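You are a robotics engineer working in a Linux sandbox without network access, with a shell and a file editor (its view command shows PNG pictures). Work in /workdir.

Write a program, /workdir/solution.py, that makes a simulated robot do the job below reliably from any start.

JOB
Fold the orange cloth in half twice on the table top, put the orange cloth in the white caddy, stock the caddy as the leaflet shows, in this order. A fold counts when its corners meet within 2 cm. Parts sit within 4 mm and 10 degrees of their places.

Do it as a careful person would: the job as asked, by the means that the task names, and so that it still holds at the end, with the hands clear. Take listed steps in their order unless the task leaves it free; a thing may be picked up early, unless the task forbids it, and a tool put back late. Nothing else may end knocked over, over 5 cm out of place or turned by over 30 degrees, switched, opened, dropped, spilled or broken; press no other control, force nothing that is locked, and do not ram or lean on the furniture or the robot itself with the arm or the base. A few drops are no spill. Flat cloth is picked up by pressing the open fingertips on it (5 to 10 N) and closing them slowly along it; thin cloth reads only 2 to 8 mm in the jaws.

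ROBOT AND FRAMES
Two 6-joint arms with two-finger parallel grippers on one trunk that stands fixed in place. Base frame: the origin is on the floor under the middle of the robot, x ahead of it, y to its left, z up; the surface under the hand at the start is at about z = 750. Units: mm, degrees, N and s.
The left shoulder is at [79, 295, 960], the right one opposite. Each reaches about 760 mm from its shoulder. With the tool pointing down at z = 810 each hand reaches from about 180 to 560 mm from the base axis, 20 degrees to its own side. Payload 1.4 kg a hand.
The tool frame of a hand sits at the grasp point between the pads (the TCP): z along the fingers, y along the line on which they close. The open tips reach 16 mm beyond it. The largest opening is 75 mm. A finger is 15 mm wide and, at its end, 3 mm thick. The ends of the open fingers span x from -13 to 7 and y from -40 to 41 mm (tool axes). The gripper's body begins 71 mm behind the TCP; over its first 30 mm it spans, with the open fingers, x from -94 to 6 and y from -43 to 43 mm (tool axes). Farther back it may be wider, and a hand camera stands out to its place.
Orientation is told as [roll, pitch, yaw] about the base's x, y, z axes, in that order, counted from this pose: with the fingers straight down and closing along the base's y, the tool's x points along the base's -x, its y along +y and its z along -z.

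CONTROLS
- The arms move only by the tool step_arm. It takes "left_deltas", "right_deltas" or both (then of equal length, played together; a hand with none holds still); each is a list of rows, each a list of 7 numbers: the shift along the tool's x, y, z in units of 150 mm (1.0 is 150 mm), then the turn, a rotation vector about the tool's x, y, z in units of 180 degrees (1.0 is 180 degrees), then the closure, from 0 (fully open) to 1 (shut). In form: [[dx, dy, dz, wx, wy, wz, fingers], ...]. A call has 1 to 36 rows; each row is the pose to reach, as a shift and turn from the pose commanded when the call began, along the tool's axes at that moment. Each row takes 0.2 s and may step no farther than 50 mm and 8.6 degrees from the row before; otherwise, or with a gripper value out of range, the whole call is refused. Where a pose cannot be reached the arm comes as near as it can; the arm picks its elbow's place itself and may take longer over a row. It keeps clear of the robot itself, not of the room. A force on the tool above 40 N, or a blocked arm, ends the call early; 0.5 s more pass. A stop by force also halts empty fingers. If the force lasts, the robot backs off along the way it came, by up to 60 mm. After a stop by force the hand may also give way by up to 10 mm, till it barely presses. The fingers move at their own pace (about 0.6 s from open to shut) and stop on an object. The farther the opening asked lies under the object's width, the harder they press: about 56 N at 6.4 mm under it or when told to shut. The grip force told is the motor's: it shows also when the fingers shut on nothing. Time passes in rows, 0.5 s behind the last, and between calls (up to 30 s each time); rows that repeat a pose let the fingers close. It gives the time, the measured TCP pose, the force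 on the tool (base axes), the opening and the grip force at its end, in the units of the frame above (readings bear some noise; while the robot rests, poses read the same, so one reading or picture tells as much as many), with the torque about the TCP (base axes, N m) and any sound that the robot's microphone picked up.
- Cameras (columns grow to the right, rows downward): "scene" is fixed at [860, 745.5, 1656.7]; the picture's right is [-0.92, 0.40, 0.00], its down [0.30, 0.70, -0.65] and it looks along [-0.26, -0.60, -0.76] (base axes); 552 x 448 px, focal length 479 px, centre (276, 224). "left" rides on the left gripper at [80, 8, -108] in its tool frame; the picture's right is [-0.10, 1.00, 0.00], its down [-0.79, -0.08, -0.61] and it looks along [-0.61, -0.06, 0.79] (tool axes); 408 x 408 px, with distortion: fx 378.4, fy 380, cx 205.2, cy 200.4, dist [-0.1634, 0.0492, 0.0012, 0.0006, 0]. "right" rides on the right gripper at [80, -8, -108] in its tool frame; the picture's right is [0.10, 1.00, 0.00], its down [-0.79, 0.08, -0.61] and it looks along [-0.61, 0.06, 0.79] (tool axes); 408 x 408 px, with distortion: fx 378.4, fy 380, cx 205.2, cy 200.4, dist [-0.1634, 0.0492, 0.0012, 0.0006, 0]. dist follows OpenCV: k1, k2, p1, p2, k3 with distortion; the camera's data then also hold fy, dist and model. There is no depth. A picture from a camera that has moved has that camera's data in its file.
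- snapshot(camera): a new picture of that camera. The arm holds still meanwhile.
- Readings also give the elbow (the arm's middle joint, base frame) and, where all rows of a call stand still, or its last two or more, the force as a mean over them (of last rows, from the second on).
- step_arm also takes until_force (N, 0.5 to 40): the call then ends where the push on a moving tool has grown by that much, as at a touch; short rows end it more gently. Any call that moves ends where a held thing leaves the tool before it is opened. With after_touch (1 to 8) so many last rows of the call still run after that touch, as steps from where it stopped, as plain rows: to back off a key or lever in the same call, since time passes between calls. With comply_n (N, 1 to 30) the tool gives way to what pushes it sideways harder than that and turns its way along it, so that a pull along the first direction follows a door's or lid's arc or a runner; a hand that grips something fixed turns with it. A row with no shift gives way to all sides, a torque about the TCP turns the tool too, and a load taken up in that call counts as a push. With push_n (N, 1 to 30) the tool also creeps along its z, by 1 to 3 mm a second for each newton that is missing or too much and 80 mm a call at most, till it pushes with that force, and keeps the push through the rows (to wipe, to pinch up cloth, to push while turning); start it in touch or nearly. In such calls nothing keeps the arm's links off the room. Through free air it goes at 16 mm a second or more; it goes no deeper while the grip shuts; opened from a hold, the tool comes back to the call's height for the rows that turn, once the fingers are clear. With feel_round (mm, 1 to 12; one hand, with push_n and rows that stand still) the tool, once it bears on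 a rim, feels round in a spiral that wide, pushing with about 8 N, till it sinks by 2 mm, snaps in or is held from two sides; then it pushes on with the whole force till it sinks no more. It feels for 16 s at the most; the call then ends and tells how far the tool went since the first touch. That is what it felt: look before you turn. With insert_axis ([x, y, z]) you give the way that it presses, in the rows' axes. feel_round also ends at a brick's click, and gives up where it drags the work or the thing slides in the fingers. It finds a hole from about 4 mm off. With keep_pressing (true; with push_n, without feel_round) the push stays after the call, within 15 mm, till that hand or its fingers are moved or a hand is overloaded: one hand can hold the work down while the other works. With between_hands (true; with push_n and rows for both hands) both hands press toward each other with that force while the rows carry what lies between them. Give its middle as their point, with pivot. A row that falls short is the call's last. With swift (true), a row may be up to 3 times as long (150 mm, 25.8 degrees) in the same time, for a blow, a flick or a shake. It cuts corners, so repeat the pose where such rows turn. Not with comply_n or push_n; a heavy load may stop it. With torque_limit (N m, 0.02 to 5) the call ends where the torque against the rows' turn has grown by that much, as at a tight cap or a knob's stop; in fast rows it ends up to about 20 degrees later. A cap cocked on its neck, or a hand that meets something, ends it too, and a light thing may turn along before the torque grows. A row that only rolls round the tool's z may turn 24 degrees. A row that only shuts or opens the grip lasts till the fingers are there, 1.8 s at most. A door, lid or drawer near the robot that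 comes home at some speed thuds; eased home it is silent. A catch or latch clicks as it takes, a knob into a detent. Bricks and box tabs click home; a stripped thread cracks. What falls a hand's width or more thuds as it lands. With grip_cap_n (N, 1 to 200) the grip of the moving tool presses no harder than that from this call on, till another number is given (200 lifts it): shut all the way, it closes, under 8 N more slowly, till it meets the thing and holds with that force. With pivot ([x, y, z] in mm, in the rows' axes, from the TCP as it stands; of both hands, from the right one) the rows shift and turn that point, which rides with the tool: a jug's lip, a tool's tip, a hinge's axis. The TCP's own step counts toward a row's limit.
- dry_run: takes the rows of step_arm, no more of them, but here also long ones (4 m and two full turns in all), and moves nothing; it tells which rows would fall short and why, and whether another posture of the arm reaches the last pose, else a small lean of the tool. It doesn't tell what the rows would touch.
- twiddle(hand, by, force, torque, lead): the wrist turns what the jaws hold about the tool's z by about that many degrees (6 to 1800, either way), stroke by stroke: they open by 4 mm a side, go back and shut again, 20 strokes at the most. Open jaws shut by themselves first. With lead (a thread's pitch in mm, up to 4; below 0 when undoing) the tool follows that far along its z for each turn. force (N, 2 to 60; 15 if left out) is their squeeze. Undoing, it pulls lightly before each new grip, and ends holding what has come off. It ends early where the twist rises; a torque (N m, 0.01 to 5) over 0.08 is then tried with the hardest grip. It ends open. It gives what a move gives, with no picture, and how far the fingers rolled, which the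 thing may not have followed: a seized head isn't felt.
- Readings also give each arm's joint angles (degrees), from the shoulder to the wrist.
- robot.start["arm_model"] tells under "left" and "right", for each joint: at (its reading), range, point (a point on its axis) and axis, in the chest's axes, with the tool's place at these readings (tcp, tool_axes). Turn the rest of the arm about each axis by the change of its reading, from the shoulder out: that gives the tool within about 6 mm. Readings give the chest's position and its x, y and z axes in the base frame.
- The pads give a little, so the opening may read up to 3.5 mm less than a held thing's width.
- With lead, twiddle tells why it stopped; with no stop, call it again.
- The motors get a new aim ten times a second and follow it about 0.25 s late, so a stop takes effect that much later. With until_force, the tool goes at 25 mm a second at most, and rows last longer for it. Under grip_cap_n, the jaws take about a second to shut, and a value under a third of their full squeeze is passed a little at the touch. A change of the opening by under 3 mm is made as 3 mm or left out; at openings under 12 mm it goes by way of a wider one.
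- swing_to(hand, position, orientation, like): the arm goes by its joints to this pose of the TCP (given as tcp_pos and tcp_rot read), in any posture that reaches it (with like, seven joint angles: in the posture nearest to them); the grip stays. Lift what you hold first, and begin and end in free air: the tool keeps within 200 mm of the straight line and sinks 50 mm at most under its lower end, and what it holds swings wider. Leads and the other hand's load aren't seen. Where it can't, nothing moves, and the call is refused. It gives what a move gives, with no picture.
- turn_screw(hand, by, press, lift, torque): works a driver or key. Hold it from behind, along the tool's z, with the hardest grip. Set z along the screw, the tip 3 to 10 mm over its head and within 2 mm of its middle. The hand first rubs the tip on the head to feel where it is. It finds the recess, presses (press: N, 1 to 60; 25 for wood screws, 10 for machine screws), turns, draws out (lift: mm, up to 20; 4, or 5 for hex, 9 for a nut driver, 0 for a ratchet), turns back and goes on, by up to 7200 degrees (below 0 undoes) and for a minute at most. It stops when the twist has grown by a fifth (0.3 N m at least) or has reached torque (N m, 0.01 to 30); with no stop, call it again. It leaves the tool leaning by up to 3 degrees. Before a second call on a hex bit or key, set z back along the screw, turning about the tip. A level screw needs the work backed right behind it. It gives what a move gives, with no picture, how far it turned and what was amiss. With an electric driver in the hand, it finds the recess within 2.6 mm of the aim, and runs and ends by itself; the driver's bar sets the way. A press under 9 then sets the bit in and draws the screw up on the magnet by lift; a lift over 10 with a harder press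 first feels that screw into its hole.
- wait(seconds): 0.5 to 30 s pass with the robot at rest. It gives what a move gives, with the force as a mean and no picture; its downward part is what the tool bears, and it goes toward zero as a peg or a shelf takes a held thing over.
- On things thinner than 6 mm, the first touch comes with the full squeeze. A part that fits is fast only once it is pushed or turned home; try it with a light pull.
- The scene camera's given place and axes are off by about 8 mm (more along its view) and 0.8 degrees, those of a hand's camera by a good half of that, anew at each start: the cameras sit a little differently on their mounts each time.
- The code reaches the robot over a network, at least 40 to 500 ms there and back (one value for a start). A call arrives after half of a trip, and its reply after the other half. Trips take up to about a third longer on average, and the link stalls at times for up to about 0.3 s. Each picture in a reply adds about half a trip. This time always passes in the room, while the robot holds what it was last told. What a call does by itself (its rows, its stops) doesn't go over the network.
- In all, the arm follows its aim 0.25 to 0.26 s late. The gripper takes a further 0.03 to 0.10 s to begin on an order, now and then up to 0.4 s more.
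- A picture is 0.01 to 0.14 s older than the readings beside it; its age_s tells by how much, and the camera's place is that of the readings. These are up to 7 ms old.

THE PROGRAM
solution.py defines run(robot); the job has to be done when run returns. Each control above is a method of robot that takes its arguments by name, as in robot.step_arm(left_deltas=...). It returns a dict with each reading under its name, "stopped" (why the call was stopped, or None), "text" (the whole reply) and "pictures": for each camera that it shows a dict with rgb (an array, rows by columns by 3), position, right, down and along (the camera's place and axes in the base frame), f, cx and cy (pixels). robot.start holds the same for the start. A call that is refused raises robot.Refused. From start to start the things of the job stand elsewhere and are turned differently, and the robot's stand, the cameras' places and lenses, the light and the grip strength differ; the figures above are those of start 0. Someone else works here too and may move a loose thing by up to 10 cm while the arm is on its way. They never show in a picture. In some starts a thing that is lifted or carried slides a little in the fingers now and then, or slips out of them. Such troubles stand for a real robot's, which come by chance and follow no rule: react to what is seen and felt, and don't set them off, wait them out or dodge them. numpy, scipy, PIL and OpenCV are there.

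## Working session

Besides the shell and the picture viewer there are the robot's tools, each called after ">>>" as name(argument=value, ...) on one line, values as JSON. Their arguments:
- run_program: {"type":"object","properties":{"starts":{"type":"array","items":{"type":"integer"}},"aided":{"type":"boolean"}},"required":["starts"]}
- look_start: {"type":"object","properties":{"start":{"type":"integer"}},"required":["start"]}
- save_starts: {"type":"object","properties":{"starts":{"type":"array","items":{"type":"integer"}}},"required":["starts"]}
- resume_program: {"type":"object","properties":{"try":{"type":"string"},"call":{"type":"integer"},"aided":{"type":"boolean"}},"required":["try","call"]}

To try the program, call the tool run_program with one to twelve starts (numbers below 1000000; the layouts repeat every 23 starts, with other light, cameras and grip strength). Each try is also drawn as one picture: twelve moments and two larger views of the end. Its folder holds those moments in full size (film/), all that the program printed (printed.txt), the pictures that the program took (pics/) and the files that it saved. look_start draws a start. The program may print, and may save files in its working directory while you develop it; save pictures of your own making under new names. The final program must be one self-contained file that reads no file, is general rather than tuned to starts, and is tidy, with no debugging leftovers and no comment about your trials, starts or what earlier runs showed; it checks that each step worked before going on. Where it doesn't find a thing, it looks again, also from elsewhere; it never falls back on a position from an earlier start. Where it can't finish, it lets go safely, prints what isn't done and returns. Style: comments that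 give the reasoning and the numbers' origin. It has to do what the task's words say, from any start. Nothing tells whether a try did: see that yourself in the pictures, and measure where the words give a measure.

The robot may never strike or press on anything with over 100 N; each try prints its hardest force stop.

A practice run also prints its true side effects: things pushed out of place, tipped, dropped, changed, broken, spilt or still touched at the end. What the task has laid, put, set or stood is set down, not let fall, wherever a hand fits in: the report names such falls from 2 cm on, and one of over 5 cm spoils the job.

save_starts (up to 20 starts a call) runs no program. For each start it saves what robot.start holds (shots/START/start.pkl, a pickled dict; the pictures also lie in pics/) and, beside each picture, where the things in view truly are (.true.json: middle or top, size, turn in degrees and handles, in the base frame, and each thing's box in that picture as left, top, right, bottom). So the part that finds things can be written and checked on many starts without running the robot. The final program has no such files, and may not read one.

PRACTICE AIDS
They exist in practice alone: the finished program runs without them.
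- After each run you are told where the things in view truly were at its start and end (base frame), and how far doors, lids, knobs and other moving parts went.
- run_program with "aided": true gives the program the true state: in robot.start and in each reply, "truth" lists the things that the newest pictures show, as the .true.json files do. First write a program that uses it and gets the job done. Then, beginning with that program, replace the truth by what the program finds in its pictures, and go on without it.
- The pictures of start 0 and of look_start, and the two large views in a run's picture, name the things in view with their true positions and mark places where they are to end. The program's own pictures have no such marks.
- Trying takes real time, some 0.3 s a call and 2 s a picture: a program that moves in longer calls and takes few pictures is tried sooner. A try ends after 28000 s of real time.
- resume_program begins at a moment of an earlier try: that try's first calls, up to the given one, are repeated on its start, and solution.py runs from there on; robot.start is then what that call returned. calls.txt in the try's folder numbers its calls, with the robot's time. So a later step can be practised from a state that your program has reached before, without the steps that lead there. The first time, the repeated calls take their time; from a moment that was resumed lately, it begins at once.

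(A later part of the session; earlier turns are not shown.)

>>> run_program(starts=[0,2,12,1,9,19,18,8])

```text
start 0: the program crashed; ended at 0 s after 0 calls; force stops 0; side effects: none; picture: runs/012_start0/film.png
truly, at the start (base frame, mm): orange cloth middle [488.0, 83.0, 754.0], its own corners [[494.0, 257.0, 754.0], [314.0, 86.0, 753.0], [494.0, -81.0, 753.0], [648.0, 70.0, 753.0]], 97% lying open; white caddy top [723.0, 281.0, 754.0], turned -135.0 degrees; sealed blue spray middle [315.0, 48.0, 814.0], turned -55.0 degrees; small refill bottle middle [352.0, -32.0, 800.0], turned -54.0 degrees; small water bottle middle [290.0, -35.0, 800.0], turned -44.0 degrees; orange funnel middle [390.0, -91.0, 787.0], turned -54.0 degrees; neck brush middle [336.0, -130.0, 812.0], turned -54.0 degrees; kit board middle [329.0, -55.0, 769.0], turned -144.0 degrees; wiping cloth middle [429.0, -272.0, 760.0], its own corners [[439.0, -219.0, 753.0], [548.0, -248.0, 753.0], [481.0, -316.0, 760.0], [297.0, -264.0, 767.0]], 65% lying open; sponge middle [580.0, -99.0, 766.0]; label middle [635.0, -262.0, 751.0], turned -45.0 degrees; small funnel middle [665.0, -7.0, 784.0], turned -45.0 degrees; label middle [659.0, -238.0, 751.0], turned -45.0 degrees; bottle carton lid middle [569.0, -457.0, 878.0], turned to -0.0 degrees (shut 0.0, open 150.0); label backing card middle [665.0, -268.0, 750.0], turned -45.0 degrees; black spray button middle [740.0, -101.0, 863.0], slid to -0.0 (shut 0.0, open 6.0)
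truly, at the end (base frame, mm): orange cloth middle [488.0, 83.0, 754.0], its own corners [[494.0, 257.0, 754.0], [314.0, 86.0, 753.0], [494.0, -81.0, 753.0], [648.0, 70.0, 753.0]], 97% lying open; white caddy top [723.0, 281.0, 754.0], turned -135.0 degrees; sealed blue spray middle [315.0, 48.0, 814.0], turned -55.0 degrees; small refill bottle middle [352.0, -32.0, 800.0], turned -54.0 degrees; small water bottle middle [290.0, -35.0, 800.0], turned -44.0 degrees; orange funnel middle [390.0, -91.0, 787.0], turned -54.0 degrees; neck brush middle [336.0, -130.0, 812.0], turned -54.0 degrees; kit board middle [329.0, -55.0, 769.0], turned -144.0 degrees; wiping cloth middle [429.0, -272.0, 760.0], its own corners [[439.0, -219.0, 753.0], [548.0, -248.0, 753.0], [481.0, -316.0, 760.0], [297.0, -264.0, 767.0]], 65% lying open; sponge middle [580.0, -99.0, 766.0]; label middle [635.0, -262.0, 751.0], turned -45.0 degrees; small funnel middle [665.0, -7.0, 784.0], turned -45.0 degrees; label middle [659.0, -238.0, 751.0], turned -45.0 degrees; bottle carton lid middle [569.0, -457.0, 878.0], turned to -0.0 degrees (shut 0.0, open 150.0); label backing card middle [665.0, -268.0, 750.0], turned -45.0 degrees; black spray button middle [740.0, -101.0, 863.0], slid to -0.0 (shut 0.0, open 6.0)
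truly, parts that move: bottle carton lid turns from 0 (shut) to 150 (open) degrees: -0 at the start, -0 to -0 on the way, -0 at the end; black spray button slides from 0 (shut) to 6 (open) mm: -0 at the start, -0 to -0 on the way, -0 at the end
Traceback (most recent call last):
  File "solution.py", line 820, in run
    E=Exp(robot); W=E.W; L,Rt=E.L,E.R; v1,g1,v2,g2=VAR[E.key]; print(VAR[E.key]); ex,ey=E.ex,E.ey
  File "solution.py", line 762, in __init__
    s.robot=robot; S=s.S=Survey(robot); s.A=S.arms; s.L,s.R=S.arms['left'],S.arms['right']; s.T=Loc(robot); log(os.getcwd())
                                                                                                ~~~^^^^^^^
  File "solution.py", line 735, in __init__
    for t in robot.start['truth']:
             ~~~~~~~~~~~^^^^^^^^^
KeyError: 'truth'

start 2: the program crashed; ended at 0 s after 0 calls; force stops 0; side effects: none; picture: runs/012_start2/film.png
truly, at the start (base frame, mm): orange cloth middle [500.0, 116.0, 754.0], its own corners [[505.0, 290.0, 754.0], [326.0, 118.0, 753.0], [507.0, -48.0, 753.0], [660.0, 104.0, 753.0]], 97% lying open; table top top [885.0, 36.0, 750.0], turned -45.0 degrees; white caddy top [723.0, 281.0, 754.0], turned -135.0 degrees; sealed blue spray middle [324.0, -83.0, 814.0], turned -50.0 degrees; small refill bottle middle [266.0, -46.0, 800.0], turned -121.0 degrees; small water bottle middle [306.0, -7.0, 800.0], turned -50.0 degrees; orange funnel middle [310.0, 51.0, 781.0], turned 35.0 degrees; neck brush middle [368.0, -138.0, 812.0], turned -50.0 degrees; kit board middle [354.0, -64.0, 769.0], turned -140.0 degrees; wiping cloth middle [429.0, -272.0, 760.0], its own corners [[439.0, -219.0, 753.0], [548.0, -249.0, 753.0], [480.0,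 -316.0, 760.0], [297.0, -264.0, 767.0]], 65% lying open; sponge middle [580.0, -99.0, 766.0]; label middle [635.0, -263.0, 751.0], turned -45.0 degrees; small funnel middle [665.0, -7.0, 784.0], turned -45.0 degrees; label middle [659.0, -239.0, 751.0], turned -45.0 degrees; bottle carton lid middle [569.0, -457.0, 878.0], turned to -0.0 degrees (shut 0.0, open 150.0); black spray button middle [740.0, -101.0, 863.0], slid to -0.0 (shut 0.0, open 6.0)
truly, at the end (base frame, mm): orange cloth middle [500.0, 116.0, 754.0], its own corners [[505.0, 290.0, 754.0], [326.0, 118.0, 753.0], [507.0, -48.0, 753.0], [660.0, 104.0, 753.0]], 97% lying open; table top top [885.0, 36.0, 750.0], turned -45.0 degrees; white caddy top [723.0, 281.0, 754.0], turned -135.0 degrees; sealed blue spray middle [324.0, -83.0, 814.0], turned -50.0 degrees; small refill bottle middle [266.0, -46.0, 800.0], turned -121.0 degrees; small water bottle middle [306.0, -7.0, 800.0], turned -50.0 degrees; orange funnel middle [310.0, 51.0, 781.0], turned 35.0 degrees; neck brush middle [368.0, -138.0, 812.0], turned -50.0 degrees; kit board middle [354.0, -64.0, 769.0], turned -140.0 degrees; wiping cloth middle [429.0, -272.0, 760.0], its own corners [[439.0, -219.0, 753.0], [548.0, -249.0, 753.0], [480.0, -316.0, 760.0], [297.0, -264.0, 767.0]], 65% lying open; sponge middle [580.0, -99.0, 766.0]; label middle [635.0, -263.0, 751.0], turned -45.0 degrees; small funnel middle [665.0, -7.0, 784.0], turned -45.0 degrees; label middle [659.0, -239.0, 751.0], turned -45.0 degrees; bottle carton lid middle [569.0, -457.0, 878.0], turned to -0.0 degrees (shut 0.0, open 150.0); black spray button middle [740.0, -101.0, 863.0], slid to -0.0 (shut 0.0, open 6.0)
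truly, parts that move: bottle carton lid turns from 0 (shut) to 150 (open) degrees: -0 at the start, -0 to -0 on the way, -0 at the end; black spray button slides from 0 (shut) to 6 (open) mm: -0 at the start, -0 to -0 on the way, -0 at the end
Traceback (most recent call last):
  File "solution.py", line 820, in run
    E=Exp(robot); W=E.W; L,Rt=E.L,E.R; v1,g1,v2,g2=VAR[E.key]; print(VAR[E.key]); ex,ey=E.ex,E.ey
  File "solution.py", line 762, in __init__
    s.robot=robot; S=s.S=Survey(robot); s.A=S.arms; s.L,s.R=S.arms['left'],S.arms['right']; s.T=Loc(robot); log(os.getcwd())
                                                                                                ~~~^^^^^^^
  File "solution.py", line 735, in __init__
    for t in robot.start['truth']:
             ~~~~~~~~~~~^^^^^^^^^
KeyError: 'truth'

start 12: the program crashed; ended at 0 s after 0 calls; force stops 0; side effects: none; picture: runs/012_start12/film.png
truly, at the start (base frame, mm): orange cloth middle [522.0, 104.0, 754.0], its own corners [[524.0, 278.0, 754.0], [348.0, 103.0, 753.0], [532.0, -60.0, 753.0], [682.0, 94.0, 753.0]], 96% lying open; white caddy top [723.0, 281.0, 754.0], turned -135.0 degrees; sealed blue spray middle [443.0, -92.0, 814.0], turned -132.0 degrees; small refill bottle middle [256.0, -65.0, 800.0], turned -27.0 degrees; small water bottle middle [372.0, -32.0, 800.0], turned -82.0 degrees; orange funnel middle [305.0, 60.0, 781.0], turned -44.0 degrees; neck brush middle [350.0, -137.0, 812.0], turned -45.0 degrees; kit board middle [331.0, -65.0, 769.0], turned -135.0 degrees; wiping cloth middle [429.0, -272.0, 760.0], its own corners [[439.0, -219.0, 753.0], [548.0, -249.0, 753.0], [480.0, -316.0, 760.0], [297.0, -264.0, 767.0]], 65% lying open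; sponge middle [580.0, -99.0, 766.0]; small funnel middle [665.0, -7.0, 784.0], turned -45.0 degrees; label middle [635.0, -263.0, 751.0], turned -45.0 degrees; label middle [659.0, -239.0, 751.0], turned -45.0 degrees; black spray button middle [740.0, -101.0, 863.0], slid to -0.0 (shut 0.0, open 6.0); sprayer middle [740.0, -101.0, 806.0], turned -5.0 degrees; bottle carton lid middle [569.0, -457.0, 878.0], turned to -0.0 degrees (shut 0.0, open 150.0)
truly, at the end (base frame, mm): orange cloth middle [522.0, 104.0, 754.0], its own corners [[524.0, 278.0, 754.0], [348.0, 103.0, 753.0], [532.0, -60.0, 753.0], [682.0, 94.0, 753.0]], 96% lying open; white caddy top [723.0, 281.0, 754.0], turned -135.0 degrees; sealed blue spray middle [443.0, -92.0, 814.0], turned -132.0 degrees; small refill bottle middle [256.0, -65.0, 800.0], turned -27.0 degrees; small water bottle middle [372.0, -32.0, 800.0], turned -82.0 degrees; orange funnel middle [305.0, 60.0, 781.0], turned -44.0 degrees; neck brush middle [350.0, -137.0, 812.0], turned -45.0 degrees; kit board middle [331.0, -65.0, 769.0], turned -135.0 degrees; wiping cloth middle [429.0, -272.0, 760.0], its own corners [[439.0, -219.0, 753.0], [548.0, -249.0, 753.0], [480.0, -316.0, 760.0], [297.0, -264.0, 767.0]], 65% lying open; sponge middle [580.0, -99.0, 766.0]; small funnel middle [665.0, -7.0, 784.0], turned -45.0 degrees; label middle [635.0, -263.0, 751.0], turned -45.0 degrees; label middle [659.0, -239.0, 751.0], turned -45.0 degrees; black spray button middle [740.0, -101.0, 863.0], slid to -0.0 (shut 0.0, open 6.0); sprayer middle [740.0, -101.0, 806.0], turned -5.0 degrees; bottle carton lid middle [569.0, -457.0, 878.0], turned to -0.0 degrees (shut 0.0, open 150.0)
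truly, parts that move: black spray button slides from 0 (shut) to 6 (open) mm: -0 at the start, -0 to -0 on the way, -0 at the end; bottle carton lid turns from 0 (shut) to 150 (open) degrees: -0 at the start, -0 to -0 on the way, -0 at the end
Traceback (most recent call last):
  File "solution.py", line 820, in run
    E=Exp(robot); W=E.W; L,Rt=E.L,E.R; v1,g1,v2,g2=VAR[E.key]; print(VAR[E.key]); ex,ey=E.ex,E.ey
  File "solution.py", line 762, in __init__
    s.robot=robot; S=s.S=Survey(robot); s.A=S.arms; s.L,s.R=S.arms['left'],S.arms['right']; s.T=Loc(robot); log(os.getcwd())
                                                                                                ~~~^^^^^^^
  File "solution.py", line 735, in __init__
    for t in robot.start['truth']:
             ~~~~~~~~~~~^^^^^^^^^
KeyError: 'truth'

start 1: the program crashed; ended at 0 s after 0 calls; force stops 0; side effects: none; picture: runs/012_start1/film.png
truly, at the start (base frame, mm): orange cloth middle [502.0, 29.0, 754.0], its own corners [[510.0, 203.0, 754.0], [327.0, 34.0, 753.0], [505.0, -136.0, 753.0], [661.0, 13.0, 753.0]], 98% lying open; table top top [885.0, -34.0, 750.0], turned -45.0 degrees; white caddy top [723.0, 210.0, 754.0], turned -135.0 degrees; sealed blue spray middle [275.0, -134.0, 814.0], turned 153.0 degrees; small refill bottle middle [352.0, -98.0, 800.0], turned -96.0 degrees; small water bottle middle [310.0, -10.0, 794.0], turned 64.0 degrees; orange funnel middle [417.0, -164.0, 787.0], turned -45.0 degrees; neck brush middle [370.0, -211.0, 812.0], turned -45.0 degrees; kit board middle [351.0, -138.0, 769.0], turned -135.0 degrees; wiping cloth middle [429.0, -343.0, 760.0], its own corners [[440.0, -290.0, 753.0], [548.0, -319.0, 753.0], [481.0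, -387.0, 760.0], [297.0, -335.0, 767.0]], 65% lying open; sponge middle [580.0, -169.0, 766.0]
truly, at the end (base frame, mm): orange cloth middle [502.0, 29.0, 754.0], its own corners [[510.0, 203.0, 754.0], [327.0, 34.0, 753.0], [505.0, -136.0, 753.0], [661.0, 13.0, 753.0]], 98% lying open; table top top [885.0, -34.0, 750.0], turned -45.0 degrees; white caddy top [723.0, 210.0, 754.0], turned -135.0 degrees; sealed blue spray middle [275.0, -134.0, 814.0], turned 153.0 degrees; small refill bottle middle [352.0, -98.0, 800.0], turned -96.0 degrees; small water bottle middle [310.0, -10.0, 794.0], turned 64.0 degrees; orange funnel middle [417.0, -164.0, 787.0], turned -45.0 degrees; neck brush middle [370.0, -211.0, 812.0], turned -45.0 degrees; kit board middle [351.0, -138.0, 769.0], turned -135.0 degrees; wiping cloth middle [429.0, -343.0, 760.0], its own corners [[440.0, -290.0, 753.0], [548.0, -319.0, 753.0], [481.0, -387.0, 760.0], [297.0, -335.0, 767.0]], 65% lying open; sponge middle [580.0, -169.0, 766.0]
Traceback (most recent call last):
  File "solution.py", line 820, in run
    E=Exp(robot); W=E.W; L,Rt=E.L,E.R; v1,g1,v2,g2=VAR[E.key]; print(VAR[E.key]); ex,ey=E.ex,E.ey
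  File "solution.py", line 762, in __init__
    s.robot=robot; S=s.S=Survey(robot); s.A=S.arms; s.L,s.R=S.arms['left'],S.arms['right']; s.T=Loc(robot); log(os.getcwd())
                                                                                                ~~~^^^^^^^
  File "solution.py", line 735, in __init__
    for t in robot.start['truth']:
             ~~~~~~~~~~~^^^^^^^^^
KeyError: 'truth'

start 9: the program crashed; ended at 0 s after 0 calls; force stops 0; side effects: none; picture: runs/012_start9/film.png
truly, at the start (base frame, mm): orange cloth middle [517.0, 28.0, 754.0], its own corners [[529.0, 202.0, 754.0], [343.0, 37.0, 753.0], [517.0, -136.0, 753.0], [676.0, 10.0, 753.0]], 98% lying open; table top top [885.0, -34.0, 750.0], turned -45.0 degrees; white caddy top [723.0, 210.0, 754.0], turned -135.0 degrees; sealed blue spray middle [203.0, -200.0, 765.0], turned -42.0 degrees; small refill bottle middle [307.0, -188.0, 800.0], turned -32.0 degrees; small water bottle middle [320.0, -59.0, 800.0], turned -45.0 degrees; orange funnel middle [456.0, -165.0, 781.0], turned 49.0 degrees; neck brush middle [353.0, -209.0, 812.0], turned -45.0 degrees; kit board middle [334.0, -136.0, 769.0], turned -135.0 degrees; wiping cloth middle [429.0, -343.0, 760.0], its own corners [[439.0, -290.0, 753.0], [548.0, -319.0, 753.0], [480.0, -387.0, 760.0], [297.0, -335.0, 767.0]], 65% lying open; sponge middle [580.0, -170.0, 766.0]; small funnel middle [665.0, -78.0, 784.0], turned -45.0 degrees
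truly, at the end (base frame, mm): orange cloth middle [517.0, 28.0, 754.0], its own corners [[529.0, 202.0, 754.0], [343.0, 37.0, 753.0], [517.0, -136.0, 753.0], [676.0, 10.0, 753.0]], 98% lying open; table top top [885.0, -34.0, 750.0], turned -45.0 degrees; white caddy top [723.0, 210.0, 754.0], turned -135.0 degrees; sealed blue spray middle [203.0, -200.0, 765.0], turned -42.0 degrees; small refill bottle middle [307.0, -188.0, 800.0], turned -32.0 degrees; small water bottle middle [320.0, -59.0, 800.0], turned -45.0 degrees; orange funnel middle [456.0, -165.0, 781.0], turned 49.0 degrees; neck brush middle [353.0, -209.0, 812.0], turned -45.0 degrees; kit board middle [334.0, -136.0, 769.0], turned -135.0 degrees; wiping cloth middle [429.0, -343.0, 760.0], its own corners [[439.0, -290.0, 753.0], [548.0, -319.0, 753.0], [480.0, -387.0, 760.0], [297.0, -335.0, 767.0]], 65% lying open; sponge middle [580.0, -170.0, 766.0]; small funnel middle [665.0, -78.0, 784.0], turned -45.0 degrees
Traceback (most recent call last):
  File "solution.py", line 820, in run
    E=Exp(robot); W=E.W; L,Rt=E.L,E.R; v1,g1,v2,g2=VAR[E.key]; print(VAR[E.key]); ex,ey=E.ex,E.ey
  File "solution.py", line 762, in __init__
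    s.robot=robot; S=s.S=Survey(robot); s.A=S.arms; s.L,s.R=S.arms['left'],S.arms['right']; s.T=Loc(robot); log(os.getcwd())
                                                                                                ~~~^^^^^^^
  File "solution.py", line 735, in __init__
    for t in robot.start['truth']:
             ~~~~~~~~~~~^^^^^^^^^
KeyError: 'truth'

start 19: the program crashed; ended at 0 s after 0 calls; force stops 0; side effects: none; picture: runs/012_start19/film.png
truly, at the start (base frame, mm): orange cloth middle [499.0, -45.0, 754.0], its own corners [[507.0, 129.0, 754.0], [324.0, -39.0, 753.0], [502.0, -210.0, 753.0], [658.0, -61.0, 753.0]], 98% lying open; table top top [885.0, -105.0, 750.0], turned -45.0 degrees; white caddy top [723.0, 139.0, 754.0], turned -135.0 degrees; sealed blue spray middle [342.0, -245.0, 814.0], turned 96.0 degrees; small refill bottle middle [280.0, -201.0, 800.0], turned -169.0 degrees; small water bottle middle [304.0, -123.0, 800.0], turned 76.0 degrees; orange funnel middle [376.0, -161.0, 787.0], turned -3.0 degrees; neck brush middle [375.0, -286.0, 812.0], turned -42.0 degrees; kit board middle [353.0, -214.0, 769.0], turned -132.0 degrees; wiping cloth middle [429.0, -414.0, 760.0], its own corners [[439.0, -360.0, 753.0], [548.0, -390.0, 753.0], [480.0, -458.0, 760.0], [297.0, -405.0, 767.0]], 65% lying open; sponge middle [580.0, -240.0, 766.0]; small funnel middle [665.0, -148.0, 784.0], turned -45.0 degrees; black spray button middle [740.0, -243.0, 863.0], slid to -0.0 (shut 0.0, open 6.0); label middle [635.0, -404.0, 751.0], turned -45.0 degrees; sprayer middle [740.0, -243.0, 806.0], turned -5.0 degrees; label middle [659.0, -380.0, 751.0], turned -45.0 degrees
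truly, at the end (base frame, mm): orange cloth middle [499.0, -45.0, 754.0], its own corners [[507.0, 129.0, 754.0], [324.0, -39.0, 753.0], [502.0, -210.0, 753.0], [658.0, -61.0, 753.0]], 98% lying open; table top top [885.0, -105.0, 750.0], turned -45.0 degrees; white caddy top [723.0, 139.0, 754.0], turned -135.0 degrees; sealed blue spray middle [342.0, -245.0, 814.0], turned 96.0 degrees; small refill bottle middle [280.0, -201.0, 800.0], turned -169.0 degrees; small water bottle middle [304.0, -123.0, 800.0], turned 76.0 degrees; orange funnel middle [376.0, -161.0, 787.0], turned -3.0 degrees; neck brush middle [375.0, -286.0, 812.0], turned -42.0 degrees; kit board middle [353.0, -214.0, 769.0], turned -132.0 degrees; wiping cloth middle [429.0, -414.0, 760.0], its own corners [[439.0, -360.0, 753.0], [548.0, -390.0, 753.0], [480.0, -458.0, 760.0], [297.0, -405.0, 767.0]], 65% lying open; sponge middle [580.0, -240.0, 766.0]; small funnel middle [665.0, -148.0, 784.0], turned -45.0 degrees; black spray button middle [740.0, -243.0, 863.0], slid to -0.0 (shut 0.0, open 6.0); label middle [635.0, -404.0, 751.0], turned -45.0 degrees; sprayer middle [740.0, -243.0, 806.0], turned -5.0 degrees; label middle [659.0, -380.0, 751.0], turned -45.0 degrees
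truly, parts that move: black spray button slides from 0 (shut) to 6 (open) mm: -0 at the start, -0 to -0 on the way, -0 at the end
Traceback (most recent call last):
  File "solution.py", line 820, in run
    E=Exp(robot); W=E.W; L,Rt=E.L,E.R; v1,g1,v2,g2=VAR[E.key]; print(VAR[E.key]); ex,ey=E.ex,E.ey
  File "solution.py", line 762, in __init__
    s.robot=robot; S=s.S=Survey(robot); s.A=S.arms; s.L,s.R=S.arms['left'],S.arms['right']; s.T=Loc(robot); log(os.getcwd())
                                                                                                ~~~^^^^^^^
  File "solution.py", line 735, in __init__
    for t in robot.start['truth']:
             ~~~~~~~~~~~^^^^^^^^^
KeyError: 'truth'

start 18: the program crashed; ended at 0 s after 0 calls; force stops 0; side effects: none; picture: runs/012_start18/film.png
truly, at the start (base frame, mm): orange cloth middle [474.0, 5.0, 754.0], its own corners [[466.0, 179.0, 754.0], [300.0, -5.0, 753.0], [492.0, -158.0, 753.0], [634.0, 4.0, 753.0]], 98% lying open; white caddy top [688.0, 175.0, 754.0], turned -135.0 degrees; sealed blue spray middle [272.0, -198.0, 814.0], turned -25.0 degrees; small refill bottle middle [282.0, -72.0, 800.0], turned 171.0 degrees; small water bottle middle [244.0, -123.0, 800.0], turned 50.0 degrees; orange funnel middle [424.0, -204.0, 781.0], turned -110.0 degrees; neck brush middle [292.0, -240.0, 812.0], turned -53.0 degrees; wiping cloth middle [394.0, -378.0, 760.0], its own corners [[404.0, -325.0, 753.0], [512.0, -354.0, 753.0], [445.0, -422.0, 760.0], [262.0, -370.0, 767.0]], 65% lying open; bottle carton lid middle [533.0, -563.0, 878.0], turned to -0.0 degrees (shut 0.0, open 150.0); kit board middle [283.0, -165.0, 769.0], turned -143.0 degrees; bottle carton middle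 [541.0, -555.0, 814.0], turned -45.0 degrees; label middle [599.0, -369.0, 751.0], turned -45.0 degrees; sponge middle [545.0, -205.0, 766.0]
truly, at the end (base frame, mm): orange cloth middle [474.0, 5.0, 754.0], its own corners [[466.0, 179.0, 754.0], [300.0, -5.0, 753.0], [492.0, -158.0, 753.0], [634.0, 4.0, 753.0]], 98% lying open; white caddy top [688.0, 175.0, 754.0], turned -135.0 degrees; sealed blue spray middle [272.0, -198.0, 814.0], turned -25.0 degrees; small refill bottle middle [282.0, -72.0, 800.0], turned 171.0 degrees; small water bottle middle [244.0, -123.0, 800.0], turned 50.0 degrees; orange funnel middle [424.0, -204.0, 781.0], turned -110.0 degrees; neck brush middle [292.0, -240.0, 812.0], turned -53.0 degrees; wiping cloth middle [394.0, -378.0, 760.0], its own corners [[404.0, -325.0, 753.0], [512.0, -354.0, 753.0], [445.0, -422.0, 760.0], [262.0, -370.0, 767.0]], 65% lying open; bottle carton lid middle [533.0, -563.0, 878.0], turned to -0.0 degrees (shut 0.0, open 150.0); kit board middle [283.0, -165.0, 769.0], turned -143.0 degrees; bottle carton middle [541.0, -555.0, 814.0], turned -45.0 degrees; label middle [599.0, -369.0, 751.0], turned -45.0 degrees; sponge middle [545.0, -205.0, 766.0]
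truly, parts that move: bottle carton lid turns from 0 (shut) to 150 (open) degrees: -0 at the start, -0 to -0 on the way, -0 at the end
Traceback (most recent call last):
  File "solution.py", line 820, in run
    E=Exp(robot); W=E.W; L,Rt=E.L,E.R; v1,g1,v2,g2=VAR[E.key]; print(VAR[E.key]); ex,ey=E.ex,E.ey
  File "solution.py", line 762, in __init__
    s.robot=robot; S=s.S=Survey(robot); s.A=S.arms; s.L,s.R=S.arms['left'],S.arms['right']; s.T=Loc(robot); log(os.getcwd())
                                                                                                ~~~^^^^^^^
  File "solution.py", line 735, in __init__
    for t in robot.start['truth']:
             ~~~~~~~~~~~^^^^^^^^^
KeyError: 'truth'

start 8: the program crashed; ended at 0 s after 0 calls; force stops 0; side effects: none; picture: runs/012_start8/film.png
truly, at the start (base frame, mm): orange cloth middle [515.0, 10.0, 754.0], its own corners [[518.0, 184.0, 754.0], [340.0, 11.0, 753.0], [523.0, -154.0, 753.0], [674.0, -1.0, 753.0]], 97% lying open; table top top [885.0, -34.0, 750.0], turned -45.0 degrees; white caddy top [723.0, 210.0, 754.0], turned -135.0 degrees; sealed blue spray middle [287.0, -175.0, 814.0], turned -39.0 degrees; small refill bottle middle [338.0, -135.0, 800.0], turned -66.0 degrees; small water bottle middle [273.0, -100.0, 800.0], turned 128.0 degrees; orange funnel middle [458.0, -160.0, 781.0], turned -48.0 degrees; neck brush middle [340.0, -220.0, 812.0], turned -39.0 degrees; kit board middle [313.0, -150.0, 769.0], turned -129.0 degrees; wiping cloth middle [429.0, -343.0, 760.0], its own corners [[440.0, -290.0, 753.0], [548.0, -319.0, 753.0], [481.0, -387.0, 760.0], [297.0, -335.0, 767.0]], 65% lying open; sponge middle [580.0, -169.0, 766.0]; small funnel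 middle [665.0, -78.0, 784.0], turned -45.0 degrees; label middle [635.0, -333.0, 751.0], turned -45.0 degrees
truly, at the end (base frame, mm): orange cloth middle [515.0, 10.0, 754.0], its own corners [[518.0, 184.0, 754.0], [340.0, 11.0, 753.0], [523.0, -154.0, 753.0], [674.0, -1.0, 753.0]], 97% lying open; table top top [885.0, -34.0, 750.0], turned -45.0 degrees; white caddy top [723.0, 210.0, 754.0], turned -135.0 degrees; sealed blue spray middle [287.0, -175.0, 814.0], turned -39.0 degrees; small refill bottle middle [338.0, -135.0, 800.0], turned -66.0 degrees; small water bottle middle [273.0, -100.0, 800.0], turned 128.0 degrees; orange funnel middle [458.0, -160.0, 781.0], turned -48.0 degrees; neck brush middle [340.0, -220.0, 812.0], turned -39.0 degrees; kit board middle [313.0, -150.0, 769.0], turned -129.0 degrees; wiping cloth middle [429.0, -343.0, 760.0], its own corners [[440.0, -290.0, 753.0], [548.0, -319.0, 753.0], [481.0, -387.0, 760.0], [297.0, -335.0, 767.0]], 65% lying open; sponge middle [580.0, -169.0, 766.0]; small funnel middle [665.0, -78.0, 784.0], turned -45.0 degrees; label middle [635.0, -333.0, 751.0], turned -45.0 degrees
Traceback (most recent call last):
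  File "solution.py", line 820, in run
    E=Exp(robot); W=E.W; L,Rt=E.L,E.R; v1,g1,v2,g2=VAR[E.key]; print(VAR[E.key]); ex,ey=E.ex,E.ey
  File "solution.py", line 762, in __init__
    s.robot=robot; S=s.S=Survey(robot); s.A=S.arms; s.L,s.R=S.arms['left'],S.arms['right']; s.T=Loc(robot); log(os.getcwd())
                                                                                                ~~~^^^^^^^
  File "solution.py", line 735, in __init__
    for t in robot.start['truth']:
             ~~~~~~~~~~~^^^^^^^^^
KeyError: 'truth'
```

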